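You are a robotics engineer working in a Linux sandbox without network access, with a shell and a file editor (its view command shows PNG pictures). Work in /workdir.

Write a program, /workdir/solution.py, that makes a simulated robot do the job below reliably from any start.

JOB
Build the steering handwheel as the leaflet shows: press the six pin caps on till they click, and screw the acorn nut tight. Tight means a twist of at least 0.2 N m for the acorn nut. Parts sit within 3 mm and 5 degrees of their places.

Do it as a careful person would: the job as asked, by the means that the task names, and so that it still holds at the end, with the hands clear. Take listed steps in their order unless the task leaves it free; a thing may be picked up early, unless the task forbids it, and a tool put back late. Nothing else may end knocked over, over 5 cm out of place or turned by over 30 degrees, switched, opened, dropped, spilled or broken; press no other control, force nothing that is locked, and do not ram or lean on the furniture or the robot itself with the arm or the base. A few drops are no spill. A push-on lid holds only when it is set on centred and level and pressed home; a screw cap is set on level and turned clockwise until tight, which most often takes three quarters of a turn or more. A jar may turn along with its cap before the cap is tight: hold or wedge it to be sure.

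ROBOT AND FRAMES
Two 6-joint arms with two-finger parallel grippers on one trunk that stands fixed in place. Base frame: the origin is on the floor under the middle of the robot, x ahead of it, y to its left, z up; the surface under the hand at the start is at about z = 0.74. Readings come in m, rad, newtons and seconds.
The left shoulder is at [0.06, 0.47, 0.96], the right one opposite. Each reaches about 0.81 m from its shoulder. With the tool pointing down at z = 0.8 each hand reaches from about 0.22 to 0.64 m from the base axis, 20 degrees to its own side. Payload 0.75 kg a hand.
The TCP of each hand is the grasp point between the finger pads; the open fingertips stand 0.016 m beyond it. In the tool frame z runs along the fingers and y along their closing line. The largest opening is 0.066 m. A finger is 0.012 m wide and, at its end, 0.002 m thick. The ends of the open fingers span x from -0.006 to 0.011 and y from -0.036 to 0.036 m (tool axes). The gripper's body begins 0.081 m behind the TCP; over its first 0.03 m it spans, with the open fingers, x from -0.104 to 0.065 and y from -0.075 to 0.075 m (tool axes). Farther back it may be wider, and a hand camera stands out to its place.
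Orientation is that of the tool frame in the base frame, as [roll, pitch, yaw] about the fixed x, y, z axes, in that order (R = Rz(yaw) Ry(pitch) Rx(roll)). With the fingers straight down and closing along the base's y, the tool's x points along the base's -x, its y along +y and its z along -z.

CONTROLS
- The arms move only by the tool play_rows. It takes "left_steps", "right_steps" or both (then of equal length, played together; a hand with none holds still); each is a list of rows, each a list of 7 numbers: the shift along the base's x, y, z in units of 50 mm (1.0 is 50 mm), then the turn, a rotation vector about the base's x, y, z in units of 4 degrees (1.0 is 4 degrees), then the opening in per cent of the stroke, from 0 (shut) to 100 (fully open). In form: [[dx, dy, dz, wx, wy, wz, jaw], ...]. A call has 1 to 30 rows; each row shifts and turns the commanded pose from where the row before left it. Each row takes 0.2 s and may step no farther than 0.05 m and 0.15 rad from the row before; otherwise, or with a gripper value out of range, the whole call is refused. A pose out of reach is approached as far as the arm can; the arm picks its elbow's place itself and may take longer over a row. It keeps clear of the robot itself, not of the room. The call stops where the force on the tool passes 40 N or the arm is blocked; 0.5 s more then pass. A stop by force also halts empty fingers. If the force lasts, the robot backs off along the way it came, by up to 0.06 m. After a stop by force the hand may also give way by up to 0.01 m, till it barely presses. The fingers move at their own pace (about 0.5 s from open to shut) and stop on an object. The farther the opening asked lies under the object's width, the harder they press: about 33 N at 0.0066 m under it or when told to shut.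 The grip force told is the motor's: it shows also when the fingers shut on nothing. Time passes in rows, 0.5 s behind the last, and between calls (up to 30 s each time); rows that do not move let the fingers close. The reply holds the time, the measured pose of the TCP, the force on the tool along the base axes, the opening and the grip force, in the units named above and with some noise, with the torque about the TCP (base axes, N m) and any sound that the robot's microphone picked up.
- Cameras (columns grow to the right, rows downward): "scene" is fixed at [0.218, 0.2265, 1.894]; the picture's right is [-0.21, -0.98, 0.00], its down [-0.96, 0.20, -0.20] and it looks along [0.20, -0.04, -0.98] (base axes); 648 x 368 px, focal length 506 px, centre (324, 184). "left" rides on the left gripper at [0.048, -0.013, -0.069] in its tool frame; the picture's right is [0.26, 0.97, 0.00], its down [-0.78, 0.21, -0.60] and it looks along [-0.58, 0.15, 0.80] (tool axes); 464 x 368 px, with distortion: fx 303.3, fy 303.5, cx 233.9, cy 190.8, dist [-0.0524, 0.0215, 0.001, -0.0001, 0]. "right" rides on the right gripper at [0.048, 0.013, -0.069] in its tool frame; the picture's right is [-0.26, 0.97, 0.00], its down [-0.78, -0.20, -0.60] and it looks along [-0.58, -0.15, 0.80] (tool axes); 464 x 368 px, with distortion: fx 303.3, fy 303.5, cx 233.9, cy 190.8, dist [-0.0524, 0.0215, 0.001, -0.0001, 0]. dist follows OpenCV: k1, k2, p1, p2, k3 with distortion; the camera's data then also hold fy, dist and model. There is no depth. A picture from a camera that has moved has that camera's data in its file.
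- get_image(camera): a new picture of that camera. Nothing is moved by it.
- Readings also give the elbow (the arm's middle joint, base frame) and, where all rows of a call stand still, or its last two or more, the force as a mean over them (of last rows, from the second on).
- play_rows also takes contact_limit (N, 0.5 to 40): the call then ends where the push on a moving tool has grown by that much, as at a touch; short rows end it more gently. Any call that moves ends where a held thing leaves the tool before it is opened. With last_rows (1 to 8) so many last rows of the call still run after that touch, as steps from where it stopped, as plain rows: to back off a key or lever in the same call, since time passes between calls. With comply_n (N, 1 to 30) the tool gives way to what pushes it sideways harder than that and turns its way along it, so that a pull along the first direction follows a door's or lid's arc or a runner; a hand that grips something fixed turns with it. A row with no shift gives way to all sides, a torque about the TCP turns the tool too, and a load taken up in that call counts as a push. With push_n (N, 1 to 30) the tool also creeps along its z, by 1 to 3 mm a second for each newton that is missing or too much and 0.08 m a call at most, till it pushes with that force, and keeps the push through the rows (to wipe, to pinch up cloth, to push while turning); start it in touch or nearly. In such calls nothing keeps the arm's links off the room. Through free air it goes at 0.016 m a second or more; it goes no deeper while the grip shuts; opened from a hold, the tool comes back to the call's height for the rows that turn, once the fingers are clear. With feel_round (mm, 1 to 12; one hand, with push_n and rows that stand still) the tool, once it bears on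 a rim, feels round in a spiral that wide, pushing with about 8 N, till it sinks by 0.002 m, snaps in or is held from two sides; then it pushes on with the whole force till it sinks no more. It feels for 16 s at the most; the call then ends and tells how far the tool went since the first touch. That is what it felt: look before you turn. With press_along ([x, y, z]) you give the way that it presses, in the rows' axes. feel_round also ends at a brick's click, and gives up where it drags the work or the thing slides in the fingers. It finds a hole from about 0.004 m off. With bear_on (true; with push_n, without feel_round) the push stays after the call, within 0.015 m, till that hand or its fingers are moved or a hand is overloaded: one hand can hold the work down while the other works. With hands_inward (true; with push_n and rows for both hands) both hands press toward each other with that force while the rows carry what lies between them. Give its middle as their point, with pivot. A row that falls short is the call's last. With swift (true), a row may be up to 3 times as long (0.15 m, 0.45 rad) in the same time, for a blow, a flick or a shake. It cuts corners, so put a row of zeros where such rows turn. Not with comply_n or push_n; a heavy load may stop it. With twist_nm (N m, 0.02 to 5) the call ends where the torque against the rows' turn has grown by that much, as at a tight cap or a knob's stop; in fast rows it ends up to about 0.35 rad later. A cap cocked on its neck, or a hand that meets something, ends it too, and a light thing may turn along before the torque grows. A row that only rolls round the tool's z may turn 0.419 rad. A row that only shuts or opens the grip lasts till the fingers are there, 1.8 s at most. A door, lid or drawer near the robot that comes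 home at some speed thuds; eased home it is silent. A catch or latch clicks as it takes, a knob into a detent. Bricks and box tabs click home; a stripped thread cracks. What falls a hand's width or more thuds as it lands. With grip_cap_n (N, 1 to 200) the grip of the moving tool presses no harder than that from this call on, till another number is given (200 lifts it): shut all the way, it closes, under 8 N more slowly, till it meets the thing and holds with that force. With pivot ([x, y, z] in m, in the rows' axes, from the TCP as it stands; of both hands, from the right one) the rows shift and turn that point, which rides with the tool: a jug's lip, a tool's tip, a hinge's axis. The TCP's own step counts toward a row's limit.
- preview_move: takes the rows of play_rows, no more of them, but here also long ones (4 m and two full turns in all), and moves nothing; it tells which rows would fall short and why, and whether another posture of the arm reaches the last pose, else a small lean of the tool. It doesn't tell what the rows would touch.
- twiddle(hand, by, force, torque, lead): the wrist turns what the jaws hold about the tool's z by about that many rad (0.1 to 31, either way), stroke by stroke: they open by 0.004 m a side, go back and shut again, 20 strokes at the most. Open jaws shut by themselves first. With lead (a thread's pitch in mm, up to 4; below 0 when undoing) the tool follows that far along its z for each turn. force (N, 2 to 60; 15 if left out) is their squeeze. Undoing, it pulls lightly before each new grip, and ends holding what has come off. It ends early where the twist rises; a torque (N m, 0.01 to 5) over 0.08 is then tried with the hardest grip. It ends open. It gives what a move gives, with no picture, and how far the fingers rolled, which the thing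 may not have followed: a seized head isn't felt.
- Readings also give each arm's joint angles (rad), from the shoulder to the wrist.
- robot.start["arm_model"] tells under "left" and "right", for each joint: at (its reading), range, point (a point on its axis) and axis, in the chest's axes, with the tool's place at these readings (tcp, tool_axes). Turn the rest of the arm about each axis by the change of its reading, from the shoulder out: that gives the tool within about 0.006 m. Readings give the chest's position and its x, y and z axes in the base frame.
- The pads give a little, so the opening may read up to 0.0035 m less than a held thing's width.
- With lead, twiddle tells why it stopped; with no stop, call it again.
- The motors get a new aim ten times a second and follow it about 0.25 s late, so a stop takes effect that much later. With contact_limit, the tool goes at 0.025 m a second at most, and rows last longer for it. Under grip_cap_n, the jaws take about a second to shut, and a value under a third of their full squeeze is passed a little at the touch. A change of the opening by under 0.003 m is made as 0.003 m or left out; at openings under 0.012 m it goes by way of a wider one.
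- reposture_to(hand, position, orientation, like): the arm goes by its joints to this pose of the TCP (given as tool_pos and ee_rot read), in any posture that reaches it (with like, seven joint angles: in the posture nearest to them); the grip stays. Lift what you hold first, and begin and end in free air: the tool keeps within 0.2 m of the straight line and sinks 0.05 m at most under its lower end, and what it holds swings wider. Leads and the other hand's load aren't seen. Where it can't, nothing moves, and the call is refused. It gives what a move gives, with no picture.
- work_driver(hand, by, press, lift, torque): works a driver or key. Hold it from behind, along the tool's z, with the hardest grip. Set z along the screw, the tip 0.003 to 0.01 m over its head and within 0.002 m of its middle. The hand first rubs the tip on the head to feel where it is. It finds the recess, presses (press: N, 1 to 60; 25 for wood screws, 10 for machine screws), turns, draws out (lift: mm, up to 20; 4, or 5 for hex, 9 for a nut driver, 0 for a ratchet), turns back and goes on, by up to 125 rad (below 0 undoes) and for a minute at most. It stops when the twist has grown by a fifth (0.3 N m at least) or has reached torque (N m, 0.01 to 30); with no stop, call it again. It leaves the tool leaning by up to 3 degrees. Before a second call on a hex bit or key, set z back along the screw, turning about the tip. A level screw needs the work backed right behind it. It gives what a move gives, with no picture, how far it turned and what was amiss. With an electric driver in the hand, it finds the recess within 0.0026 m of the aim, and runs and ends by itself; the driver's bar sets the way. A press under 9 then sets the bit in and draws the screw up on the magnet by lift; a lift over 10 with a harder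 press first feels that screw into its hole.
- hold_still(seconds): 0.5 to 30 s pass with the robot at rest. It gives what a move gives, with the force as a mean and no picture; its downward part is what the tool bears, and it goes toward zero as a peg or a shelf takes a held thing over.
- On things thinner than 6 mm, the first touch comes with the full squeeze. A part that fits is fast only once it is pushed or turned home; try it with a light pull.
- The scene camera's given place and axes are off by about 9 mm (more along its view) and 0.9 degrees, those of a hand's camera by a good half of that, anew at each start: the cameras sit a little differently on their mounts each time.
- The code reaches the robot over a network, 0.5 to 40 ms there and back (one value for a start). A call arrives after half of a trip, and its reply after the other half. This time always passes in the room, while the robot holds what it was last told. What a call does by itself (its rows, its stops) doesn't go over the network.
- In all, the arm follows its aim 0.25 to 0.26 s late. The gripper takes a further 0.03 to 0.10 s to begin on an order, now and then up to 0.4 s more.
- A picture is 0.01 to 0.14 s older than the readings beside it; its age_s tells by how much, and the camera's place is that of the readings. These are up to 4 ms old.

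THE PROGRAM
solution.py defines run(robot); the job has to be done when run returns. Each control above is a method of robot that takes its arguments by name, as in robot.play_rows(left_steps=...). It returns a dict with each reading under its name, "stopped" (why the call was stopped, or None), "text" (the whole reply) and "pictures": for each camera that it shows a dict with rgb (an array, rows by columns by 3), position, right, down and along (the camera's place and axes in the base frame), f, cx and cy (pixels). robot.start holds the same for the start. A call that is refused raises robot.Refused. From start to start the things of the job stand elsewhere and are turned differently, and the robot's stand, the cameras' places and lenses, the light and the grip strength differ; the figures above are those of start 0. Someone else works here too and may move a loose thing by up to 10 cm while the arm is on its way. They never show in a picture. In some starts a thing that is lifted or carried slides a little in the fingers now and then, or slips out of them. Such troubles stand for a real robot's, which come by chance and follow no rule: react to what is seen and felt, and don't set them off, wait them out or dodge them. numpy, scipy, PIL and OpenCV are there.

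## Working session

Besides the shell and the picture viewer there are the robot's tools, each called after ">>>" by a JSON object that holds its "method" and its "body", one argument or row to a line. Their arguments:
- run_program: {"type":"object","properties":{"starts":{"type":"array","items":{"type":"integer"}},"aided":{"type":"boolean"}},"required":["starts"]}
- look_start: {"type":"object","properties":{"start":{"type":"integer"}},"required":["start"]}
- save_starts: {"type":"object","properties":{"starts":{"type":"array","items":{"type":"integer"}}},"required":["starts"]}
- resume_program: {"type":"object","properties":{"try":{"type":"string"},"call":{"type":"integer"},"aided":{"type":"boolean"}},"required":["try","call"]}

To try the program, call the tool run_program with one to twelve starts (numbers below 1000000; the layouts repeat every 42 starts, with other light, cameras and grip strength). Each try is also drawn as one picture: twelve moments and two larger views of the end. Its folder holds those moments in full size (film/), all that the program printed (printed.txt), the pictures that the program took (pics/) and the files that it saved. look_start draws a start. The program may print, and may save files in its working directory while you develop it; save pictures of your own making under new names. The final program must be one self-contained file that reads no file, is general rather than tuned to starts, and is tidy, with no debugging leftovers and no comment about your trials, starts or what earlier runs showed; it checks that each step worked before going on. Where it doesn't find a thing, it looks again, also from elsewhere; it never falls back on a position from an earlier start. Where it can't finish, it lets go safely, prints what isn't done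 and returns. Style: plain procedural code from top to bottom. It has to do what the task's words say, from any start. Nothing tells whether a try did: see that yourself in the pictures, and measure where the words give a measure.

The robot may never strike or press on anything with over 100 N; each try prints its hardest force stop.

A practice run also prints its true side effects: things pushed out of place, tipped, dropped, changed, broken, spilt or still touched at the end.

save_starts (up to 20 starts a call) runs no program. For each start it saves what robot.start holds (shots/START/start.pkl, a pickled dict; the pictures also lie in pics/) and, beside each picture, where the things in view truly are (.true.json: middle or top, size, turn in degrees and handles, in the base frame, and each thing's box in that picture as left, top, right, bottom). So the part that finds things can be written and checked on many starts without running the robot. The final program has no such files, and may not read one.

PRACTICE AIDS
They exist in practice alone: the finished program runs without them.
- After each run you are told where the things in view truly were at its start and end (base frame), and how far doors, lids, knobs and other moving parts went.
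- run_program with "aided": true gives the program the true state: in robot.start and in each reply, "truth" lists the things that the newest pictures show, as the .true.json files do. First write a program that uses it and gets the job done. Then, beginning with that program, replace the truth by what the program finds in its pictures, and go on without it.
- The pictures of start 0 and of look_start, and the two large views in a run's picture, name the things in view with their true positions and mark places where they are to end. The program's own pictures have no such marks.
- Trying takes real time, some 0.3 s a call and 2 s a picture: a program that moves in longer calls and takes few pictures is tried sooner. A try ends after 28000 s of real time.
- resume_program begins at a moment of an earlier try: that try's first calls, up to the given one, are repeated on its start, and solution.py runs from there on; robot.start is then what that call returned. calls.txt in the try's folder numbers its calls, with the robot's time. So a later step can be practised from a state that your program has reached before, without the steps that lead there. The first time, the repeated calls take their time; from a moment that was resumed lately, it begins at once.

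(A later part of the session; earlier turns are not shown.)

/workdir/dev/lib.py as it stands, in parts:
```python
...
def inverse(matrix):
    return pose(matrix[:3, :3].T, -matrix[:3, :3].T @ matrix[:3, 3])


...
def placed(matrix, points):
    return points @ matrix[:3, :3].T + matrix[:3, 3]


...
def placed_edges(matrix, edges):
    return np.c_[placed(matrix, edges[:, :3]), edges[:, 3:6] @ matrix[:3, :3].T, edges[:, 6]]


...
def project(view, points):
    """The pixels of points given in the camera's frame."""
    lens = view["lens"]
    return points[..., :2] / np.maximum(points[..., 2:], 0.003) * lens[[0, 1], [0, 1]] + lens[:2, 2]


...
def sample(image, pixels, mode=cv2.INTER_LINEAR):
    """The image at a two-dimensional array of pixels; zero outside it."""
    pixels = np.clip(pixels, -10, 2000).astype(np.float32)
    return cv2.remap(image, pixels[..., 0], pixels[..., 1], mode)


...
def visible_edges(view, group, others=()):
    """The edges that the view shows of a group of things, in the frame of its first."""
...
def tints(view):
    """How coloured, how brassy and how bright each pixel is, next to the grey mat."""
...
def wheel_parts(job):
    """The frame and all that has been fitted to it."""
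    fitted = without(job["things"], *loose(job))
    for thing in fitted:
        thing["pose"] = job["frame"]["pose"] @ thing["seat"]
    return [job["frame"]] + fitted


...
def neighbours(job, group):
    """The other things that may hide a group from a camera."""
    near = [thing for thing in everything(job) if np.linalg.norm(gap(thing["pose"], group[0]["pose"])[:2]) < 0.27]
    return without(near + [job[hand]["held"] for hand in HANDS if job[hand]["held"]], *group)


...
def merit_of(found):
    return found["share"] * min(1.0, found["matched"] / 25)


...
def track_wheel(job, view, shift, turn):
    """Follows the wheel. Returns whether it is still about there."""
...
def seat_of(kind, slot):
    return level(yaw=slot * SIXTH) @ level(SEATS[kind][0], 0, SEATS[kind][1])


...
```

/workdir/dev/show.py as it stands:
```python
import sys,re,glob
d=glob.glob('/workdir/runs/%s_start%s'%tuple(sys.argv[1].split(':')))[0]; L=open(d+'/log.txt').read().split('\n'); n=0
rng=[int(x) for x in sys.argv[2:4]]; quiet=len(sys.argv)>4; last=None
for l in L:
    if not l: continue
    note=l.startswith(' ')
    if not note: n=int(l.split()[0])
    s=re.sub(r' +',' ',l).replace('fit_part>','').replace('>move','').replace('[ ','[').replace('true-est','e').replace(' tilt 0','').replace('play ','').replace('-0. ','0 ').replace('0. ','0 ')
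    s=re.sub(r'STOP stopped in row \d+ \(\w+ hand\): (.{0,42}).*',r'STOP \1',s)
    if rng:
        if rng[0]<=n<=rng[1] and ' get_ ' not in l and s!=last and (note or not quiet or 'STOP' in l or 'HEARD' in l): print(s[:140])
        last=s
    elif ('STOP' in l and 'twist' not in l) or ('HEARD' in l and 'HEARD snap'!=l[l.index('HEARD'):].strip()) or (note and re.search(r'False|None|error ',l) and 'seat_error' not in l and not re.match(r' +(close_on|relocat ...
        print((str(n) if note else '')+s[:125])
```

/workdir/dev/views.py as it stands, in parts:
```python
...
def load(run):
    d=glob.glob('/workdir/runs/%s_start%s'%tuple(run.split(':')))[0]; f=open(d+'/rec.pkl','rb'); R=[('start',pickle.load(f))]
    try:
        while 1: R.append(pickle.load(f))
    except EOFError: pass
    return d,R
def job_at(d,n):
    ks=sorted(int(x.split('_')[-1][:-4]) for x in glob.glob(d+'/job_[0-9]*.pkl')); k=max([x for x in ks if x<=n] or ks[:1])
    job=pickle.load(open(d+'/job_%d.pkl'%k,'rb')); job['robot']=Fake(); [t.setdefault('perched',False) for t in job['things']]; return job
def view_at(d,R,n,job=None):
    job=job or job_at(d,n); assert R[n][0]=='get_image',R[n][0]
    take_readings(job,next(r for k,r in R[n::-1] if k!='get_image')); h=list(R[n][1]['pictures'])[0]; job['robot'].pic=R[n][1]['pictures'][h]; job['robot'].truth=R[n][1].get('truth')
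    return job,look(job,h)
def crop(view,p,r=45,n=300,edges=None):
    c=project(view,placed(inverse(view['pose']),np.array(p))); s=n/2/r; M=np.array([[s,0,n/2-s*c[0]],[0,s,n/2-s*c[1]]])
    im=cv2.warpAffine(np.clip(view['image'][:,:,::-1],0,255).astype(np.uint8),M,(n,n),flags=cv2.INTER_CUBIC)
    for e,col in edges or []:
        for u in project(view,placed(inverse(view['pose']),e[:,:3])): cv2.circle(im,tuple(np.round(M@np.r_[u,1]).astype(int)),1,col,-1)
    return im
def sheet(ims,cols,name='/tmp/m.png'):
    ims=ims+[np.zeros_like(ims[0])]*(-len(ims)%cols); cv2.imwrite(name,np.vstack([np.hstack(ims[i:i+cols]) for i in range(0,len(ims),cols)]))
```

>>> {"method": "run_program", "body": {
  "starts": [84,85,86,87,88,89,90,91,92,93,94,95],
  "aided": true
}}

```text
start 84: the program ran to its end; ended at 1708 s after 1287 calls; force stops 0; side effects: none; picture: runs/042_start84/film.png
truly, at the start (base frame, m): wheel frame middle [0.475, 0.12, 0.767], turned -90.0 degrees; wheel spoke middle [0.338, -0.21, 0.749], turned -93.0 degrees; wheel spoke middle [0.395, -0.245, 0.749], turned -103.0 degrees; wheel spoke middle [0.477, -0.23, 0.749], turned -90.0 degrees; wheel spoke middle [0.29, -0.23, 0.749], turned 94.0 degrees; wheel spoke middle [0.535, -0.055, 0.749], turned 2.0 degrees; wheel spoke middle [0.569, -0.175, 0.749], turned -103.0 degrees; face ring middle [0.474, 0.505, 0.758], turned -67.0 degrees; hub plate middle [0.332, -0.05, 0.748], turned -90.0 degrees; pin cap middle [0.432, 0.275, 0.748], turned 133.0 degrees; pin cap middle [0.308, 0.274, 0.748], turned 156.0 degrees; pin cap middle [0.276, 0.466, 0.748], turned 170.0 degrees; pin cap middle [0.636, 0.194, 0.748], turned -97.0 degrees; pin cap middle [0.477, 0.277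, 0.748], turned -50.0 degrees; pin cap middle [0.376, 0.291, 0.748], turned -129.0 degrees; acorn nut middle [0.686, 0.156, 0.753], turned -103.0 degrees
truly, at the end (base frame, m): wheel frame middle [0.359, -0.053, 0.767], turned 51.0 degrees; wheel spoke middle [0.259, -0.037, 0.757], turned 171.0 degrees; wheel spoke middle [0.395, -0.148, 0.757], turned -69.0 degrees; wheel spoke middle [0.296, -0.131, 0.757], turned -130.0 degrees; wheel spoke middle [0.424, 0.025, 0.757], turned 51.0 degrees; wheel spoke middle [0.324, 0.042, 0.757], turned 110.0 degrees; wheel spoke middle [0.46, -0.07, 0.757], turned -9.0 degrees; face ring middle [0.359, -0.053, 0.77], turned 111.0 degrees; hub plate middle [0.359, -0.054, 0.774], turned -172.0 degrees; pin cap middle [0.428, 0.03, 0.782], turned -29.0 degrees; pin cap middle [0.29, -0.137, 0.782], turned -114.0 degrees; pin cap middle [0.398, -0.155, 0.782], turned -142.0 degrees; pin cap middle [0.252, -0.035, 0.782], turned -116.0 degrees; pin cap middle [0.321, 0.048, 0.782], turned -126.0 degrees; pin cap middle [0.466, -0.071, 0.782], turned 41.0 degrees; acorn nut middle [0.359, -0.053, 0.795], turned -139.0 degrees
The handwheel is built.
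ssS!ssssrc+c+c+c+c+c+pn+

start 85: the program ran to its end; ended at 1343 s after 1082 calls; force stops 0; side effects: none; picture: runs/042_start85/film.png
truly, at the start (base frame, m): wheel frame middle [0.475, -0.08, 0.767], turned -90.0 degrees; wheel spoke middle [0.385, -0.423, 0.749], turned -89.0 degrees; wheel spoke middle [0.301, -0.405, 0.749], turned 82.0 degrees; wheel spoke middle [0.42, -0.446, 0.749], turned -90.0 degrees; wheel spoke middle [0.48, -0.377, 0.749], turned -88.0 degrees; wheel spoke middle [0.537, -0.372, 0.749], turned -92.0 degrees; wheel spoke middle [0.593, -0.418, 0.749], turned -81.0 degrees; face ring middle [0.496, 0.237, 0.758], turned -89.0 degrees; hub plate middle [0.322, -0.262, 0.748], turned -91.0 degrees; pin cap middle [0.464, 0.082, 0.748], turned 47.0 degrees; pin cap middle [0.453, 0.439, 0.748], turned -80.0 degrees; pin cap middle [0.327, 0.333, 0.748], turned -135.0 degrees; pin cap middle [0.322, 0.438, 0.748], turned 44.0 degrees; pin cap middle [0.323, 0.214, 0.748], turned 68.0 degrees; pin cap middle [0.307, -0.047, 0.748], turned -30.0 degrees; acorn nut middle [0.315, 0.066, 0.753], turned -111.0 degrees
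truly, at the end (base frame, m): wheel frame middle [0.381, -0.072, 0.767], turned 93.0 degrees; wheel spoke middle [0.292, -0.026, 0.757], turned 152.0 degrees; wheel spoke middle [0.386, -0.174, 0.757], turned -87.0 degrees; wheel spoke middle [0.466, -0.017, 0.757], turned 33.0 degrees; wheel spoke middle [0.376, 0.03, 0.757], turned 92.0 degrees; wheel spoke middle [0.471, -0.118, 0.757], turned -27.0 degrees; wheel spoke middle [0.296, -0.127, 0.757], turned -147.0 degrees; face ring middle [0.381, -0.072, 0.77], turned -87.0 degrees; hub plate middle [0.381, -0.073, 0.774], turned -170.0 degrees; pin cap middle [0.284, -0.023, 0.782], turned 51.0 degrees; pin cap middle [0.376, 0.036, 0.782], turned -134.0 degrees; pin cap middle [0.477, -0.122, 0.782], turned 15.0 degrees; pin cap middle [0.29, -0.131, 0.782], turned 83.0 degrees; pin cap middle [0.386, -0.181, 0.782], turned -127.0 degrees; pin cap middle [0.472, -0.014, 0.782], turned 98.0 degrees; ring rest middle [0.496, 0.236, 0.747], turned -89.0 degrees
The handwheel is built.
ssssssrc+c+c+c+c+c+pn+

start 86: the program ran to its end; ended at 1489 s after 1125 calls; force stops 0; side effects: none; picture: runs/042_start86/film.png
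truly, at the start (base frame, m): wheel frame middle [0.473, -0.04, 0.767], turned -96.0 degrees; wheel spoke middle [0.31, -0.422, 0.749], turned -102.0 degrees; wheel spoke middle [0.385, -0.407, 0.749], turned -90.0 degrees; wheel spoke middle [0.432, -0.447, 0.749], turned -85.0 degrees; wheel spoke middle [0.51, -0.432, 0.749], turned -93.0 degrees; wheel spoke middle [0.505, -0.25, 0.749], turned -151.0 degrees; wheel spoke middle [0.583, -0.462, 0.749], turned 85.0 degrees; face ring middle [0.49, 0.255, 0.758], turned -90.0 degrees; hub plate middle [0.312, -0.241, 0.748], turned -97.0 degrees; pin cap middle [0.405, 0.485, 0.748], turned -121.0 degrees; pin cap middle [0.316, 0.155, 0.748], turned -90.0 degrees; pin cap middle [0.286, 0.119, 0.748], turned -63.0 degrees; pin cap middle [0.313, 0.331, 0.748], turned -97.0 degrees; pin cap middle [0.302, 0.06, 0.748], turned -98.0 degrees; pin cap middle [0.274, 0.222, 0.748], turned -26.0 degrees; acorn nut middle [0.327, 0.378, 0.753], turned 39.0 degrees
truly, at the end (base frame, m): wheel frame middle [0.373, -0.066, 0.767], turned -36.0 degrees; wheel spoke middle [0.455, -0.126, 0.757], turned -36.0 degrees; wheel spoke middle [0.28, -0.107, 0.757], turned -156.0 degrees; wheel spoke middle [0.384, 0.035, 0.757], turned 84.0 degrees; wheel spoke middle [0.362, -0.167, 0.757], turned -96.0 degrees; wheel spoke middle [0.291, -0.006, 0.757], turned 144.0 degrees; wheel spoke middle [0.466, -0.025, 0.757], turned 24.0 degrees; face ring middle [0.373, -0.066, 0.77], turned 83.0 degrees; hub plate middle [0.374, -0.065, 0.774], turned 138.0 degrees; pin cap middle [0.274, -0.11, 0.782], turned -159.0 degrees; pin cap middle [0.285, -0.002, 0.782], turned -133.0 degrees; pin cap middle [0.461, -0.13, 0.782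], turned -176.0 degrees; pin cap middle [0.385, 0.042, 0.782], turned -87.0 degrees; pin cap middle [0.361, -0.174, 0.782], turned 50.0 degrees; acorn nut middle [0.373, -0.066, 0.795], turned 12.0 degrees; ring rest middle [0.49, 0.254, 0.747], turned -90.0 degrees
The handwheel is built.
ssssssrc+c+c+c+c+c+pn+

start 87: the program ran to its end; ended at 1849 s after 1397 calls; force stops 0; side effects: none; picture: runs/042_start87/film.png
truly, at the start (base frame, m): wheel frame middle [0.59, -0.1, 0.767], turned -92.0 degrees; wheel spoke middle [0.396, -0.37, 0.749], turned -115.0 degrees; wheel spoke middle [0.605, -0.289, 0.749], turned -6.0 degrees; wheel spoke middle [0.572, -0.422, 0.749], turned -87.0 degrees; wheel spoke middle [0.496, -0.41, 0.749], turned 95.0 degrees; wheel spoke middle [0.638, -0.486, 0.749], turned -73.0 degrees; wheel spoke middle [0.705, -0.426, 0.749], turned -92.0 degrees; face ring middle [0.58, 0.26, 0.758], turned -90.0 degrees; hub plate middle [0.396, -0.159, 0.748], turned 1.0 degrees; pin cap middle [0.411, 0.337, 0.748], turned -25.0 degrees; pin cap middle [0.393, 0.22, 0.748], turned -141.0 degrees; pin cap middle [0.378, -0.087, 0.748], turned 157.0 degrees; pin cap middle [0.405, 0.021, 0.748], turned -152.0 degrees; pin cap middle [0.645, 0.072, 0.748], turned -169.0 degrees; pin cap middle [0.397, 0.424, 0.748], turned -75.0 degrees; acorn nut middle [0.45, 0.088, 0.753], turned 105.0 degrees
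truly, at the end (base frame, m): wheel frame middle [0.454, -0.104, 0.767], turned 126.0 degrees; wheel spoke middle [0.555, -0.093, 0.757], turned 6.0 degrees; wheel spoke middle [0.353, -0.116, 0.757], turned -174.0 degrees; wheel spoke middle [0.414, -0.197, 0.757], turned -114.0 degrees; wheel spoke middle [0.394, -0.023, 0.757], turned 126.0 degrees; wheel spoke middle [0.495, -0.011, 0.757], turned 66.0 degrees; wheel spoke middle [0.515, -0.186, 0.757], turned -54.0 degrees; face ring middle [0.454, -0.104, 0.77], turned 66.0 degrees; hub plate middle [0.455, -0.104, 0.774], turned -116.0 degrees; pin cap middle [0.498, -0.005, 0.782], turned 114.0 degrees; pin cap middle [0.39, -0.017, 0.782], turned 155.0 degrees; pin cap middle [0.411, -0.204, 0.782], turned -37.0 degrees; acorn nut middle [0.454, -0.104, 0.795], turned -123.0 degrees; ring rest middle [0.579, 0.258, 0.747], turned -90.0 degrees
The handwheel is built.
S!ssssssR!rc+c+C!c+c+c+c+pN!n+

start 88: the program ran to its end; ended at 1564 s after 1188 calls; force stops 0; side effects: none; picture: runs/042_start88/film.png
truly, at the start (base frame, m): wheel frame middle [0.525, -0.03, 0.767], turned -90.0 degrees; wheel spoke middle [0.383, -0.361, 0.749], turned -107.0 degrees; wheel spoke middle [0.456, -0.378, 0.749], turned -91.0 degrees; wheel spoke middle [0.493, -0.376, 0.749], turned -91.0 degrees; wheel spoke middle [0.54, -0.326, 0.749], turned -98.0 degrees; wheel spoke middle [0.604, -0.33, 0.749], turned -86.0 degrees; wheel spoke middle [0.653, -0.389, 0.749], turned -84.0 degrees; face ring middle [0.564, 0.325, 0.758], turned -92.0 degrees; hub plate middle [0.385, -0.218, 0.748], turned -86.0 degrees; pin cap middle [0.341, 0.447, 0.748], turned -111.0 degrees; pin cap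 middle [0.378, 0.135, 0.748], turned -137.0 degrees; pin cap middle [0.342, 0.082, 0.748], turned -109.0 degrees; pin cap middle [0.668, 0.131, 0.748], turned -156.0 degrees; pin cap middle [0.373, 0.254, 0.748], turned -84.0 degrees; pin cap middle [0.341, 0.162, 0.748], turned 102.0 degrees; acorn nut middle [0.349, -0.034, 0.753], turned -38.0 degrees
truly, at the end (base frame, m): wheel frame middle [0.417, -0.084, 0.767], turned 173.0 degrees; wheel spoke middle [0.377, 0.01, 0.757], turned 113.0 degrees; wheel spoke middle [0.355, -0.165, 0.757], turned -127.0 degrees; wheel spoke middle [0.518, -0.097, 0.757], turned -7.0 degrees; wheel spoke middle [0.456, -0.178, 0.757], turned -67.0 degrees; wheel spoke middle [0.316, -0.072, 0.757], turned 173.0 degrees; wheel spoke middle [0.478, -0.003, 0.757], turned 53.0 degrees; face ring middle [0.417, -0.084, 0.77], turned 173.0 degrees; hub plate middle [0.416, -0.085, 0.774], turned 130.0 degrees; pin cap middle [0.482, 0.002, 0.782], turned 156.0 degrees; pin cap middle [0.351, -0.171, 0.782], turned -5.0 degrees; pin cap middle [0.309, -0.071, 0.782], turned -22.0 degrees; pin cap middle [0.374, 0.016, 0.782], turned 82.0 degrees; pin cap middle [0.524, -0.098, 0.782], turned 57.0 degrees; pin cap middle [0.459, -0.184, 0.782], turned -97.0 degrees; acorn nut middle [0.417, -0.084, 0.795], turned -50.0 degrees
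The handwheel is built.
ssssssrc+c+c+c+c+c+pn+

start 89: the program ran to its end; ended at 1372 s after 1075 calls; force stops 0; side effects: none; picture: runs/042_start89/film.png
truly, at the start (base frame, m): wheel frame middle [0.552, 0.022, 0.767], turned 179.0 degrees; wheel spoke middle [0.32, -0.318, 0.749], turned 114.0 degrees; wheel spoke middle [0.403, -0.363, 0.749], turned -89.0 degrees; wheel spoke middle [0.456, -0.345, 0.749], turned -94.0 degrees; wheel spoke middle [0.505, -0.293, 0.749], turned -92.0 degrees; wheel spoke middle [0.558, -0.308, 0.749], turned -88.0 degrees; wheel spoke middle [0.605, -0.351, 0.749], turned -94.0 degrees; face ring middle [0.505, 0.395, 0.758], turned -86.0 degrees; hub plate middle [0.378, -0.164, 0.748], turned 174.0 degrees; pin cap middle [0.391, 0.212, 0.748], turned 98.0 degrees; pin cap middle [0.357, 0.557, 0.748], turned -62.0 degrees; pin cap middle [0.307, 0.435, 0.748], turned 7.0 degrees; pin cap middle [0.476, 0.203, 0.748], turned 107.0 degrees; pin cap middle [0.341, 0.117, 0.748], turned -137.0 degrees; pin cap middle [0.299, 0.097, 0.748], turned 130.0 degrees; acorn nut middle [0.434, 0.202, 0.753], turned -86.0 degrees
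truly, at the end (base frame, m): wheel frame middle [0.368, -0.054, 0.767], turned 161.0 degrees; wheel spoke middle [0.292, -0.121, 0.757], turned -139.0 degrees; wheel spoke middle [0.348, 0.045, 0.757], turned 101.0 degrees; wheel spoke middle [0.272, -0.022, 0.757], turned 161.0 degrees; wheel spoke middle [0.464, -0.087, 0.757], turned -19.0 degrees; wheel spoke middle [0.444, 0.013, 0.757], turned 41.0 degrees; wheel spoke middle [0.388, -0.154, 0.757], turned -79.0 degrees; face ring middle [0.368, -0.054, 0.77], turned -19.0 degrees; hub plate middle [0.368, -0.055, 0.774], turned 105.0 degrees; pin cap middle [0.45, 0.017, 0.782], turned -64.0 degrees; pin cap middle [0.286, -0.126, 0.782], turned 83.0 degrees; pin cap middle [0.389, -0.161, 0.782], turned 56.0 degrees; pin cap middle [0.265, -0.019, 0.782], turned 61.0 degrees; pin cap middle [0.347, 0.052, 0.782], turned -119.0 degrees; pin cap middle [0.471, -0.089, 0.782], turned 24.0 degrees; acorn nut middle [0.368, -0.054, 0.795], turned -86.0 degrees
The handwheel is built.
ssssssrc+c+c+c+c+c+pn+

start 90: the program ran to its end; ended at 1435 s after 1095 calls; force stops 0; side effects: none; picture: runs/042_start90/film.png
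truly, at the start (base frame, m): wheel frame middle [0.556, -0.131, 0.767], turned -88.0 degrees; wheel spoke middle [0.358, -0.466, 0.749], turned 55.0 degrees; wheel spoke middle [0.443, -0.454, 0.749], turned -89.0 degrees; wheel spoke middle [0.488, -0.459, 0.749], turned -91.0 degrees; wheel spoke middle [0.538, -0.447, 0.749], turned -86.0 degrees; wheel spoke middle [0.612, -0.476, 0.749], turned -88.0 degrees; wheel spoke middle [0.661, -0.395, 0.749], turned -94.0 degrees; face ring middle [0.549, 0.243, 0.758], turned -86.0 degrees; hub plate middle [0.358, -0.313, 0.748], turned -93.0 degrees; pin cap middle [0.364, 0.137, 0.748], turned 103.0 degrees; pin cap middle [0.429, 0.045, 0.748], turned 110.0 degrees; pin cap middle [0.382, 0.267, 0.748], turned -43.0 degrees; pin cap middle [0.379, 0.195, 0.748], turned 158.0 degrees; pin cap middle [0.376, 0.073, 0.748], turned 15.0 degrees; pin cap middle [0.592, 0.069, 0.748], turned -76.0 degrees; acorn nut middle [0.375, -0.054, 0.753], turned 142.0 degrees
truly, at the end (base frame, m): wheel frame middle [0.403, -0.058, 0.767], turned -155.0 degrees; wheel spoke middle [0.32, 0.0, 0.757], turned 145.0 degrees; wheel spoke middle [0.394, -0.159, 0.757], turned -95.0 degrees; wheel spoke middle [0.495, -0.014, 0.757], turned 25.0 degrees; wheel spoke middle [0.311, -0.101, 0.757], turned -155.0 degrees; wheel spoke middle [0.411, 0.044, 0.757], turned 85.0 degrees; wheel spoke middle [0.486, -0.116, 0.757], turned -35.0 degrees; face ring middle [0.403, -0.058, 0.77], turned -95.0 degrees; hub plate middle [0.403, -0.058, 0.774], turned 95.0 degrees; pin cap middle [0.304, -0.104, 0.782], turned 174.0 degrees; pin cap middle [0.501, -0.012, 0.782], turned 76.0 degrees; pin cap middle [0.412, 0.05, 0.782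], turned -149.0 degrees; pin cap middle [0.492, -0.12, 0.782], turned -47.0 degrees; pin cap middle [0.393, -0.166, 0.782], turned -155.0 degrees; pin cap middle [0.314, 0.004, 0.782], turned 116.0 degrees; acorn nut middle [0.403, -0.058, 0.795], turned 103.0 degrees
The handwheel is built.
ssssssrc+c+c+C!c+c+c+pn+

start 91: the program ran to its end; ended at 1559 s after 1195 calls; force stops 0; side effects: none; picture: runs/042_start91/film.png
truly, at the start (base frame, m): wheel frame middle [0.602, -0.132, 0.767], turned 90.0 degrees; wheel spoke middle [0.366, -0.486, 0.749], turned -126.0 degrees; wheel spoke middle [0.449, -0.464, 0.749], turned -92.0 degrees; wheel spoke middle [0.51, -0.461, 0.749], turned -89.0 degrees; wheel spoke middle [0.655, -0.486, 0.749], turned -83.0 degrees; wheel spoke middle [0.583, -0.487, 0.749], turned 92.0 degrees; wheel spoke middle [0.407, -0.333, 0.749], turned -175.0 degrees; face ring middle [0.54, 0.205, 0.758], turned -90.0 degrees; hub plate middle [0.382, -0.22, 0.748], turned 172.0 degrees; pin cap middle [0.365, -0.058, 0.748], turned 133.0 degrees; pin cap middle [0.402, 0.388, 0.748], turned 5.0 degrees; pin cap middle [0.414, -0.053, 0.748], turned -94.0 degrees; pin cap middle [0.379, 0.148, 0.748], turned -3.0 degrees; pin cap middle [0.376, 0.193, 0.748], turned 20.0 degrees; pin cap middle [0.36, 0.255, 0.748], turned 159.0 degrees; acorn nut middle [0.366, 0.042, 0.753], turned -18.0 degrees
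truly, at the end (base frame, m): wheel frame middle [0.421, -0.12, 0.767], turned 7.0 degrees; wheel spoke middle [0.36, -0.039, 0.757], turned 127.0 degrees; wheel spoke middle [0.522, -0.107, 0.757], turned 7.0 degrees; wheel spoke middle [0.461, -0.026, 0.757], turned 67.0 degrees; wheel spoke middle [0.32, -0.132, 0.757], turned -173.0 degrees; wheel spoke middle [0.483, -0.201, 0.757], turned -53.0 degrees; wheel spoke middle [0.382, -0.213, 0.757], turned -112.0 degrees; face ring middle [0.421, -0.12, 0.77], turned 67.0 degrees; hub plate middle [0.422, -0.12, 0.774], turned 37.0 degrees; pin cap middle [0.313, -0.134, 0.782], turned 72.0 degrees; pin cap middle [0.463, -0.02, 0.782], turned -125.0 degrees; pin cap middle [0.355, -0.033, 0.782], turned 101.0 degrees; pin cap middle [0.379, -0.22, 0.782], turned 78.0 degrees; pin cap middle [0.487, -0.206, 0.782], turned 156.0 degrees; pin cap middle [0.529, -0.106, 0.782], turned -6.0 degrees; acorn nut middle [0.421, -0.12, 0.795], turned -61.0 degrees
The handwheel is built.
ssS!ssssrc+c+c+c+c+c+pn+

start 92: the program ran to its end; ended at 1530 s after 1149 calls; force stops 0; side effects: none; picture: runs/042_start92/film.png
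truly, at the start (base frame, m): wheel frame middle [0.53, -0.04, 0.767], turned -88.0 degrees; wheel spoke middle [0.315, -0.351, 0.749], turned 91.0 degrees; wheel spoke middle [0.4, -0.423, 0.749], turned 117.0 degrees; wheel spoke middle [0.478, -0.364, 0.749], turned -90.0 degrees; wheel spoke middle [0.523, -0.359, 0.749], turned -97.0 degrees; wheel spoke middle [0.632, -0.355, 0.749], turned -79.0 degrees; wheel spoke middle [0.581, -0.205, 0.749], turned 172.0 degrees; face ring middle [0.546, 0.284, 0.758], turned -92.0 degrees; hub plate middle [0.393, -0.239, 0.748], turned 82.0 degrees; pin cap middle [0.336, 0.221, 0.748], turned -143.0 degrees; pin cap middle [0.341, 0.429, 0.748], turned 155.0 degrees; pin cap middle [0.355, 0.358, 0.748], turned -180.0 degrees; pin cap middle [0.36, 0.098, 0.748], turned -73.0 degrees; pin cap middle [0.351, 0.052, 0.748], turned 150.0 degrees; pin cap middle [0.348, -0.132, 0.748], turned -108.0 degrees; acorn nut middle [0.356, -0.034, 0.753], turned 173.0 degrees
truly, at the end (base frame, m): wheel frame middle [0.412, -0.069, 0.767], turned -26.0 degrees; wheel spoke middle [0.328, -0.126, 0.757], turned -146.0 degrees; wheel spoke middle [0.503, -0.114, 0.757], turned -26.0 degrees; wheel spoke middle [0.405, 0.032, 0.757], turned 94.0 degrees; wheel spoke middle [0.496, -0.012, 0.757], turned 34.0 degrees; wheel spoke middle [0.42, -0.171, 0.757], turned -86.0 degrees; wheel spoke middle [0.321, -0.025, 0.757], turned 154.0 degrees; face ring middle [0.412, -0.069, 0.77], turned -86.0 degrees; hub plate middle [0.412, -0.069, 0.774], turned 54.0 degrees; pin cap middle [0.51, -0.117, 0.782], turned 4.0 degrees; pin cap middle [0.322, -0.13, 0.782], turned -164.0 degrees; pin cap middle [0.42, -0.178, 0.782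], turned -27.0 degrees; pin cap middle [0.404, 0.039, 0.782], turned -35.0 degrees; pin cap middle [0.314, -0.022, 0.782], turned 162.0 degrees; pin cap middle [0.502, -0.008, 0.782], turned -3.0 degrees; acorn nut middle [0.412, -0.069, 0.795], turned 148.0 degrees
The handwheel is built.
ssssssrc+c+c+c+c+c+pn+

start 93: the program ran to its end; ended at 2130 s after 1508 calls; force stops 0; side effects: none; picture: runs/042_start93/film.png
truly, at the start (base frame, m): wheel frame middle [0.525, 0.02, 0.767], turned -90.0 degrees; wheel spoke middle [0.39, -0.327, 0.749], turned -76.0 degrees; wheel spoke middle [0.457, -0.321, 0.749], turned -85.0 degrees; wheel spoke middle [0.508, -0.287, 0.749], turned 91.0 degrees; wheel spoke middle [0.552, -0.347, 0.749], turned -96.0 degrees; wheel spoke middle [0.597, -0.308, 0.749], turned -91.0 degrees; wheel spoke middle [0.636, -0.236, 0.749], turned -92.0 degrees; face ring middle [0.54, 0.355, 0.758], turned -90.0 degrees; hub plate middle [0.433, -0.168, 0.748], turned -87.0 degrees; pin cap middle [0.339, 0.39, 0.748], turned -162.0 degrees; pin cap middle [0.472, 0.553, 0.748], turned 56.0 degrees; pin cap middle [0.345, 0.055, 0.748], turned 66.0 degrees; pin cap middle [0.382, 0.203, 0.748], turned -106.0 degrees; pin cap middle [0.454, 0.176, 0.748], turned 89.0 degrees; pin cap middle [0.349, -0.009, 0.748], turned 80.0 degrees; acorn nut middle [0.571, 0.179, 0.753], turned 21.0 degrees
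truly, at the end (base frame, m): wheel frame middle [0.423, -0.078, 0.767], turned 111.0 degrees; wheel spoke middle [0.488, 0.001, 0.757], turned 51.0 degrees; wheel spoke middle [0.324, -0.062, 0.757], turned 171.0 degrees; wheel spoke middle [0.459, -0.173, 0.757], turned -69.0 degrees; wheel spoke middle [0.359, -0.157, 0.757], turned -129.0 degrees; wheel spoke middle [0.387, 0.017, 0.757], turned 111.0 degrees; wheel spoke middle [0.524, -0.094, 0.757], turned -9.0 degrees; face ring middle [0.423, -0.078, 0.77], turned -9.0 degrees; hub plate middle [0.423, -0.078, 0.774], turned 130.0 degrees; pin cap middle [0.462, -0.179, 0.782], turned -57.0 degrees; pin cap middle [0.355, -0.162, 0.782], turned 105.0 degrees; pin cap middle [0.316, -0.061, 0.782], turned 147.0 degrees; pin cap middle [0.53, -0.095, 0.782], turned 74.0 degrees; pin cap middle [0.384, 0.023, 0.782], turned 91.0 degrees; pin cap middle [0.492, 0.006, 0.782], turned 161.0 degrees; acorn nut middle [0.423, -0.078, 0.795], turned -16.0 degrees
The handwheel is built.
ssssssrc+c+c+c+c+c+pn+

start 94: the program ran to its end; ended at 1380 s after 1071 calls; force stops 0; side effects: none; picture: runs/042_start94/film.png
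truly, at the start (base frame, m): wheel frame middle [0.535, -0.023, 0.767], turned -91.0 degrees; wheel spoke middle [0.367, -0.377, 0.749], turned 59.0 degrees; wheel spoke middle [0.45, -0.35, 0.749], turned -92.0 degrees; wheel spoke middle [0.505, -0.315, 0.749], turned -90.0 degrees; wheel spoke middle [0.552, -0.382, 0.749], turned -89.0 degrees; wheel spoke middle [0.592, -0.353, 0.749], turned -90.0 degrees; wheel spoke middle [0.647, -0.371, 0.749], turned -94.0 degrees; face ring middle [0.539, 0.334, 0.758], turned -92.0 degrees; hub plate middle [0.405, -0.206, 0.748], turned -92.0 degrees; pin cap middle [0.335, 0.239, 0.748], turned 86.0 degrees; pin cap middle [0.357, 0.47, 0.748], turned 64.0 degrees; pin cap middle [0.536, 0.151, 0.748], turned 138.0 degrees; pin cap middle [0.373, 0.235, 0.748], turned -29.0 degrees; pin cap middle [0.469, 0.178, 0.748], turned 16.0 degrees; pin cap middle [0.37, -0.089, 0.748], turned 78.0 degrees; acorn nut middle [0.376, 0.089, 0.753], turned 85.0 degrees
truly, at the end (base frame, m): wheel frame middle [0.426, -0.077, 0.767], turned 111.0 degrees; wheel spoke middle [0.49, 0.001, 0.757], turned 51.0 degrees; wheel spoke middle [0.326, -0.061, 0.757], turned 171.0 degrees; wheel spoke middle [0.462, -0.172, 0.757], turned -69.0 degrees; wheel spoke middle [0.362, -0.156, 0.757], turned -129.0 degrees; wheel spoke middle [0.389, 0.018, 0.757], turned 111.0 degrees; wheel spoke middle [0.526, -0.094, 0.757], turned -9.0 degrees; face ring middle [0.426, -0.077, 0.77], turned 111.0 degrees; hub plate middle [0.425, -0.077, 0.774], turned -141.0 degrees; pin cap middle [0.464, -0.179, 0.782], turned -95.0 degrees; pin cap middle [0.387, 0.024, 0.782], turned 74.0 degrees; pin cap middle [0.357, -0.162, 0.782], turned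 60.0 degrees; pin cap middle [0.318, -0.06, 0.782], turned 42.0 degrees; pin cap middle [0.494, 0.007, 0.782], turned 152.0 degrees; acorn nut middle [0.426, -0.077, 0.795], turned 73.0 degrees; ring rest middle [0.537, 0.337, 0.747], turned -92.0 degrees
The handwheel is built.
ssssssrC!c+c+c+c+c+c+pn+

start 95: the program ran to its end; ended at 1555 s after 1133 calls; force stops 0; side effects: none; picture: runs/042_start95/film.png
truly, at the start (base frame, m): wheel frame middle [0.437, -0.102, 0.767], turned -90.0 degrees; wheel spoke middle [0.291, -0.469, 0.749], turned -97.0 degrees; wheel spoke middle [0.35, -0.482, 0.749], turned -86.0 degrees; wheel spoke middle [0.403, -0.473, 0.749], turned -89.0 degrees; wheel spoke middle [0.457, -0.369, 0.749], turned -83.0 degrees; wheel spoke middle [0.513, -0.404, 0.749], turned -89.0 degrees; wheel spoke middle [0.559, -0.449, 0.749], turned -87.0 degrees; face ring middle [0.444, 0.191, 0.758], turned -89.0 degrees; hub plate middle [0.322, -0.297, 0.748], turned -96.0 degrees; pin cap middle [0.255, 0.265, 0.748], turned 170.0 degrees; pin cap middle [0.253, 0.169, 0.748], turned 101.0 degrees; pin cap middle [0.258, 0.124, 0.748], turned -58.0 degrees; pin cap middle [0.238, 0.306, 0.748], turned -99.0 degrees; pin cap middle [0.248, 0.039, 0.748], turned -67.0 degrees; pin cap middle [0.281, -0.015, 0.748], turned 61.0 degrees; acorn nut middle [0.269, -0.073, 0.753], turned -154.0 degrees
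truly, at the end (base frame, m): wheel frame middle [0.34, -0.134, 0.767], turned -131.0 degrees; wheel spoke middle [0.373, -0.23, 0.757], turned -71.0 degrees; wheel spoke middle [0.407, -0.058, 0.757], turned 49.0 degrees; wheel spoke middle [0.241, -0.114, 0.757], turned 169.0 degrees; wheel spoke middle [0.273, -0.211, 0.757], turned -131.0 degrees; wheel spoke middle [0.44, -0.153, 0.757], turned -11.0 degrees; wheel spoke middle [0.307, -0.038, 0.757], turned 109.0 degrees; face ring middle [0.34, -0.134, 0.77], turned 169.0 degrees; hub plate middle [0.339, -0.134, 0.774], turned -157.0 degrees; pin cap middle [0.446, -0.155, 0.782], turned 55.0 degrees; pin cap middle [0.269, -0.216, 0.782], turned -112.0 degrees; pin cap middle [0.233, -0.113, 0.782], turned -8.0 degrees; pin cap middle [0.411, -0.052, 0.782], turned -159.0 degrees; pin cap middle [0.375, -0.237, 0.782], turned 102.0 degrees; pin cap middle [0.305, -0.032, 0.782], turned 21.0 degrees; acorn nut middle [0.34, -0.134, 0.795], turned -140.0 degrees
The handwheel is built.
ssssssrc+c+c+c+c+c+pn-!+
```

```bash
cd /workdir/dev; for s in 84 85 86 87 88 89 90 91 92 93 94 95; do echo "== $s"; python show.py 042:$s | grep -v 'confirm' | cut -c1-125 | head -22; done
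```

```text
== 84
242 track nut False #410 q0.00 n0 d[0.4 0 0 0 0 0 ] e [22 -51 0] yaw -3
410 fit_part spoke False
920 seat_error cap None #608 q0.54 n43 d[0 0.4 1.6 0.1 -0.5 0 ]
1216 tighten False
1254 tighten False
== 85
98 track plate False #363 q0.14 n16 d[0.1 -1.5 0.2 0 0 0 ] e [57 -13 0] yaw -0
120 179s r pick p[389 -269 788] F[0 0 -2] w0.0 STOP the held thing left the tool; the commande
== 86
1091 tighten False
== 87
300 407s r pick p[400 -365 789] F[0 -1 -2] w0.0 STOP the held thing left the tool; the commande
302 fit_part spoke False
703 866s l thread_on>carry>travel p[450 156 844] F[1 0 -1] w0.0 STOP the held thing left the tool; the commande
703 thread_on False
708 fit_part ring False
890 track cap False #635 q0.65 n52 d[3.6 0.8 0.8 0 0 0 ] e [43 5 0] yaw 0
892 fit_part cap False
1230 1442s r thread_on>carry>travel p[450 -286 837] F[-1 0 0] w0.0 STOP the held thing left the tool; the commande
1230 thread_on False
1234 fit_part nut False
1361 tighten False
== 88
1154 1504s twid r screw_down p[420 -90 798] F[-2 -2 1] w26.6 STOP the grip shut on nothing | fingers rolled: 7.941 / strokes:
== 89
== 90
762 track cap False #577 q0.00 n0 d[0.1 0.1 0 0 0 0 ] e [28 -32 0] yaw 0
764 fit_part cap False
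== 91
325 track_wheel False #508 q0.32 n96 d[-6.6 -4.6 -0.2 0 0 -3.3] e [19 -34 -1] yaw -15
327 shift_wheel False
327 fit_part spoke False
631 seat_error cap None #649 q0.55 n44 d[0.4 0.2 2.8 -0.1 -0.2 0 ]
633 seat_error cap None #652 q0.59 n47 d[0.3 0.8 2.5 -0.2 0.1 0 ]
652 seat_error cap None #665 q0.59 n47 d[0.4 0.3 0.6 -0.3 -0.4 0 ]
654 seat_error cap None #668 q0.60 n48 d[0.9 -0.6 3.2 -0.3 -0.1 0 ]
769 seat_error cap None #708 q0.57 n46 d[0.3 -0.4 2. 0.1 -0.2 0 ]
782 seat_error cap None #714 q0.53 n42 d[0.3 -0.2 0.9 0 0 0 ]
784 seat_error cap None #717 q0.56 n45 d[0.4 -0.5 1. 0.1 -0.2 0 ]
1123 tighten False
== 92
517 track_wheel False #416 q0.36 n148 d[7.1 -4.3 0.3 0 0 -4.2] e [28 -5 -1] yaw -19
861 track_wheel False #507 q0.44 n146 d[0 1. 0 0 0 0.5] e [27 -9 -1] yaw -16
== 93
893 seat_error ring None #775 q0.58 n49 d[-0.1 0.2 0.7 0.2 0.2 -0.1]
1044 seat_error cap None #819 q0.59 n47 d[-0.1 0.2 0.9 -0.1 -0.4 0 ]
1046 seat_error cap None #822 q0.54 n43 d[0.1 0.1 0.6 0 -0.3 0 ]
1199 seat_error cap None #872 q0.56 n45 d[-0.3 -0.4 1.9 0 -0.6 0 ]
1201 seat_error cap None #875 q0.59 n47 d[0.2 -0.1 0.3 0 -0.4 0 ]
1390 tighten False
1456 tighten False
== 94
553 track cap False #474 q0.00 n0 d[0 0 0 0 0 0.] e [43 49 0] yaw 0
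555 fit_part cap False
== 95
1034 1405s twid r screw_down p[362 -132 796] F[-1 -2 1] w0.0 STOP the grip shut on nothing | fingers rolled: 8.552 / strokes:
1037 1410s twid r screw_down p[362 -134 858] F[3 1 0] w0.0 STOP the jaws are shut, and hold nothing | fingers rolled: 0.0 / s
1040 1416s twid r screw_down p[364 -132 929] F[0 0 -1] w0.0 STOP the jaws are shut, and hold nothing | fingers rolled: 0.0 / 
1043 1421s twid r screw_down p[365 -132 1000] F[2 1 -2] w0.6 STOP the jaws are shut, and hold nothing | fingers rolled: 0.0 /
1046 1426s twid r screw_down p[367 -130 1069] F[-2 -2 -2] w0.0 STOP the jaws are shut, and hold nothing | fingers rolled: 0.0
1049 1431s twid r screw_down p[369 -128 1129] F[1 1 1] w0.0 STOP the jaws are shut, and hold nothing | fingers rolled: 0.0 / 
1052 1436s twid r screw_down p[368 -129 1167] F[0 1 0] w0.0 STOP the jaws are shut, and hold nothing | fingers rolled: 0.0 / 
1055 1441s twid r screw_down p[352 -145 1210] F[0 1 1] w0.0 STOP the jaws are shut, and hold nothing | fingers rolled: 0.0 / 
1058 1446s twid r screw_down p[338 -162 1245] F[1 1 3] w0.0 STOP the jaws are shut, and hold nothing | fingers rolled: 0.0 / 
1062 screw_down False
1062 fasten nut False
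1098 tighten False
```

```bash
cd /workdir/dev; python show.py 042:95 1020 1036 | cut -c1-140; grep -h "^1034 " ../runs/042_start95/log.txt | cut -c1-600; python show.py 042:95 1060 1133 q | cut -c1-140 | head -50; grep -h "twid" ../runs/042_start88/log.txt | cut -c1-420; python show.py 042:88 1150 1188 q| cut -c1-140
```

```text
1020 1301s r descend p[356 -124 806] F[0 -1 0] w39.4
 descend [1. 0 0.8 -0.2] F0
1021 1302s r close_on>set_jaw p[356 -124 805] F[-1 0 7] w25.1
 close_on True
1022 1343s twid r screw_down p[353 -125 807] F[0 0 -1] w39.4 | fingers rolled: 9.425 / strokes: 5
1023 1344s r screw_down>let_go>set_jaw p[352 -125 807] F[-1 -1 0] w53.6
1024 1346s r screw_down>let_go p[352 -125 868] F[1 0 -2] w53.6
1025 1347s r close_on>travel p[357 -123 869] F[2 3 0] w65.4
 track_wheel True #553 q0.81 n806 d[0.2 -0.2 -0.1 -0.1 0 0.1] e [1 0 -1] yaw 0
1027 1348s r close_on p[357 -125 831] F[0 1 1] w39.4
 track_wheel True #554 q0.83 n540 d[0 -0.1 -0.2 0 -0.1 -0.1] e [1 0 0] yaw 0
1029 1350s r close_on p[355 -124 819] F[-1 0 1] w39.4
1030 1350s r descend p[354 -124 812] F[0 0 1] w39.4
1031 1351s r descend p[354 -124 808] F[0 1 1] w39.4
1032 1352s r descend p[355 -124 803] F[0 1 1] w39.4
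 descend [-0.2 -0.2 0.6 0.1] F1
1033 1353s r close_on>set_jaw p[355 -124 803] F[0 -1 6] w25.1
 close_on True
1034 1405s twid r screw_down p[362 -132 796] F[-1 -2 1] w0.0 STOP the grip shut on nothing | fingers rolled: 8.552 / strokes: 4 / stopped: t
1035 1406s r screw_down>let_go>set_jaw p[362 -132 796] F[0 0 0] w13.9
1036 1408s r screw_down>let_go p[361 -134 854] F[0 1 -1] w13.9
1034 1405s twid r screw_down p[ 362 -132  796] F[-1 -2  1] w0.0 STOP the grip shut on nothing | fingers rolled: 8.552 / strokes: 4 / stopped: the grip shut on nothing
 track_wheel True #556 q0.68 n893 d[0.3 -2.6 0.3 0 0 0.2] e [2 1 -1] yaw 0
 seat_error nut [0.3 0.6 0 -0.9 -0.3 3.5] #557 q0.78 n92 d[0.3 0.6 0 -0.9 -0.3 3.5]
 on_seat True
 screw_down False
 fasten nut False
 track_wheel True #558 q0.78 n726 d[-0.8 1. -0.2 0 -0.1 -0.1] e [1 0 0] yaw 0
 track_wheel True #559 q0.78 n496 d[0.2 0.1 -0.1 0 -0.1 -0.1] e [1 0 0] yaw 0
 descend [-0.5 -0.4 -1.2 0.1] F1
 close_on True
1073 1476s twid r screw_down p[338 -130 796] F[0 0 -1] w44.0 STOP the twist at the wrist rose to the torque asked for | fingers rolled: 0.76
 track_wheel True #561 q0.75 n567 d[0 0 0 0 -0.2 0 ] e [1 1 -1] yaw 0
 track_wheel True #562 q0.77 n484 d[-0.5 0 -0.2 0 -0.1 -0.1] e [1 0 0] yaw 0
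 descend [-0.6 -0.6 0.5 0.1] F1
 close_on True
 tighten False
 track_wheel True #563 q0.76 n747 d[0.3 0.2 0.1 0 -0.2 0.1] e [1 0 0] yaw 0
 track_wheel True #564 q0.79 n496 d[0 -0.1 -0.2 0 -0.1 -0.1] e [1 0 0] yaw 1
 descend [0.5 0.6 -0.3 0.1] F0
 close_on True
1111 1529s twid r screw_down p[339 -128 799] F[0 0 0] w44.3 STOP the twist at the wrist rose to the torque asked for | fingers rolled: 0.14 
 track_wheel True #565 q0.78 n676 d[-0.2 -0.1 0.2 0 -0.2 0.2] e [1 0 -1] yaw 0
 track_wheel True #566 q0.79 n534 d[-0.2 0 0 0 -0.1 0 ] e [1 0 -1] yaw 0
 descend [0.7 -0.1 0.7 0 ] F0
 close_on True
 tighten True
 track_wheel True #567 q0.78 n676 d[0.3 0.1 0.1 0 -0.2 0 ] e [1 0 -1] yaw 0
 seat_error nut [-0.1 0.3 0.6 -0.4 0 1.1] #568 q0.82 n86 d[-0.1 0.3 0.6 -0.4 0 1.1]
 on_seat True
 screw_down True
 fasten nut True
1112 1325s twid r screw_down p[425 -84 809] F[1 0 0] w39.7 | fingers rolled: 9.425 / strokes: 5
1124 1391s twid r screw_down p[424 -87 799] F[-2 -2  0] w40.3 | fingers rolled: 9.425 / strokes: 7
1142 1450s twid r screw_down p[422 -88 800] F[-2 -2  0] w45.4 | fingers rolled: 9.425 / strokes: 5
1154 1504s twid r screw_down p[420 -90 798] F[-2 -2  1] w26.6 STOP the grip shut on nothing | fingers rolled: 7.941 / strokes: 4 / stopped: the grip shut on nothing
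1166 1540s twid r screw_down p[419 -90 799] F[-1 -2  0] w39.7 STOP the twist at the wrist rose to the torque asked for | fingers rolled: 2.932 / strokes: 4 / stopped: the twist at the wrist rose to the torque asked for
 descend [-1.5 -1.7 -0.1 -0.1] F1
 close_on True
1154 1504s twid r screw_down p[420 -90 798] F[-2 -2 1] w26.6 STOP the grip shut on nothing | fingers rolled: 7.941 / strokes: 4 / stopped: t
 track_wheel True #557 q0.84 n865 d[1.6 -0.1 -0.1 -0.1 0 -0.1] e [-3 -7 -1] yaw -1
 track_wheel True #558 q0.80 n498 d[0 0 0 -0.1 -0.1 0 ] e [-3 -7 -1] yaw -1
 descend [-1.9 -1.3 -2.2 -0.2] F1
 close_on True
1166 1540s twid r screw_down p[419 -90 799] F[-1 -2 0] w39.7 STOP the twist at the wrist rose to the torque asked for | fingers rolled: 2.93
 track_wheel True #559 q0.81 n782 d[0.6 -0.2 -0.1 -0.2 0 -0.1] e [-2 -6 0] yaw -1
 track_wheel True #560 q0.83 n584 d[0.2 0 0.2 -0.1 0 -0.1] e [-2 -6 -1] yaw -1
 descend [-0.8 -0.6 -1.8 0 ] F1
 close_on True
 tighten True
 track_wheel True #561 q0.81 n795 d[-0.2 0 -0.3 -0.1 0 0.1] e [-2 -6 0] yaw -1
 seat_error nut [-0.2 -0.1 1.1 0.4 -0.3 -0.6] #562 q0.88 n102 d[-0.2 -0.1 1.1 0.4 -0.3 -0.6]
 on_seat True
 screw_down True
 fasten nut True
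```

```bash
cd /workdir/dev; cat > t88.py <<'EOF'
from views import *
import re
# merit of a cap at its seat and at empty seats, in the pictures that checked a seat
ims=[]
for run in sys.argv[1:]:
    d,R=load(run); L=open(d+'/log.txt').read().split('\n'); n=0; full=[]; empty=[]
    ks=sorted(int(x.split('_')[-1][:-4]) for x in glob.glob(d+'/job_[0-9]*.pkl'))
    for l in L:
        if l and l[0]!=' ' and ' get_ ' in l: n=int(l.split()[0])
        if 'seat_error cap' in l:
            later=[k for k in ks if k>=n]
            if not later: continue
            job=job_at(d,later[0]); job,v=view_at(d,R,n,job)
            if not track_wheel(job,v,.002,DEG): continue
            caps=[t for t in wheel_parts(job)[1:] if t['kind']=='cap']; used=[t['slot'] for t in caps]
            for slot in range(6):
                t=next((t for t in caps if t['slot']==slot),None) or {'kind':'cap','pose':job['frame']['pose']@seat_of('cap',slot),'fallen':0}
                if np.linalg.norm(t['pose'][:3,3]-v['pose'][:3,3])>.22 or len(visible_edges(v,[t],neighbours(job,[t])))<60: continue
                f=fit(v,[t],(.001,.001,.004,1.5*DEG,1.5*DEG,0),neighbours(job,[t])); m=merit_of(f)
                pts=placed(t['pose'],np.array([[x,y,z] for x in(-.004,0,.004) for y in(-.004,0,.004) for z in(.006,.012)])); ti=sample(tints(v),project(v,placed(inverse(v['pose']),pts))[None])[0]
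                (full if slot in used else empty).append((m,ti[:,1].mean()))
                if (slot in used and m<.6) or (slot not in used and m>.42):
                    im=crop(v,t['pose'][:3,3]+[0,0,.008],40,180,[(placed_edges(f['pose'],visible_edges(v,[{**t,'pose':f['pose']}])),(0,255,0))]); cv2.putText(im,'%s %d %.2f'%(run[4:],slot in used,m),(2,172),0,.5,(0,255,255)); ims.append(im)
    print(run,'full',np.sort([m for m,_ in full])[:8],'brass',np.sort([b for _,b in full])[:4],'empty',np.sort([m for m,_ in empty])[-6:],np.sort([b for _,b in empty])[-4:],flush=True)
if ims: sheet(ims[:32],8,'/tmp/m%s.png'%sys.argv[1][4:])
EOF
export OMP_NUM_THREADS=1; time (python t88.py 042:91 042:84 042:86 042:88 042:90 > /tmp/a.txt 2>&1 & python t88.py 042:93 042:85 042:87 042:89 042:92 > /tmp/b.txt 2>&1; wait); cat /tmp/a.txt /tmp/b.txt
```

```text
042:91 full [0.53 0.55 0.59 0.59 0.59 0.6  0.61 0.66] brass [0.83 0.88 0.88 0.88] empty [0.14 0.26 0.29 0.29 0.35 0.35] [0.   0.01 0.02 0.04]
042:84 full [0.54 0.65 0.65 0.69 0.71 0.76 0.8  0.8 ] brass [0.88 0.88 0.89 0.89] empty [0.16] [0.]
042:86 full [0.81 0.82 0.82 0.85 0.86 0.88 0.88 0.88] brass [0.77 0.77 0.78 0.81] empty [0.07 0.07 0.2  0.21 0.36 0.42] [0.   0.   0.01 0.03]
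042:88 full [0.7  0.76 0.78 0.82 0.82 0.82 0.85 0.85] brass [0.85 0.86 0.89 0.89] empty [0.22 0.26] [0.   0.01]
042:90 full [0.81 0.82 0.82 0.82 0.86 0.89 0.89 0.9 ] brass [0.89 0.89 0.89 0.89] empty [0.19 0.28 0.29 0.31 0.38 0.42] [0.01 0.05 0.05 0.14]
042:93 full [0.54 0.56 0.6  0.6  0.6  0.65 0.66 0.68] brass [0.89 0.89 0.89 0.89] empty [0.07 0.23 0.24 0.31 0.43] [0.   0.   0.   0.08]
042:85 full [0.76 0.81 0.82 0.84 0.84 0.84 0.85 0.86] brass [0.89 0.9  0.91 0.91] empty [0.06 0.17 0.18 0.36 0.38] [0. 0. 0. 0.]
042:87 full [0.75 0.79 0.81 0.85 0.89 0.89 0.91 0.91] brass [0.9  0.93 0.94 0.94] empty [0.03 0.05 0.15 0.16] [0. 0. 0. 0.]
042:89 full [0.78 0.88 0.89 0.9  0.93 0.93 0.93 0.94] brass [0.8  0.81 0.83 0.87] empty [0.24 0.33 0.34 0.36] [0.   0.08 0.1  0.14]
042:92 full [0.79 0.79 0.8  0.8  0.8  0.82 0.82 0.84] brass [0.81 0.84 0.85 0.85] empty [0.08 0.13 0.33 0.41] [0.   0.01 0.07 0.1 ]
real	0m36.474s
user	1m4.400s
sys	0m1.211s
```

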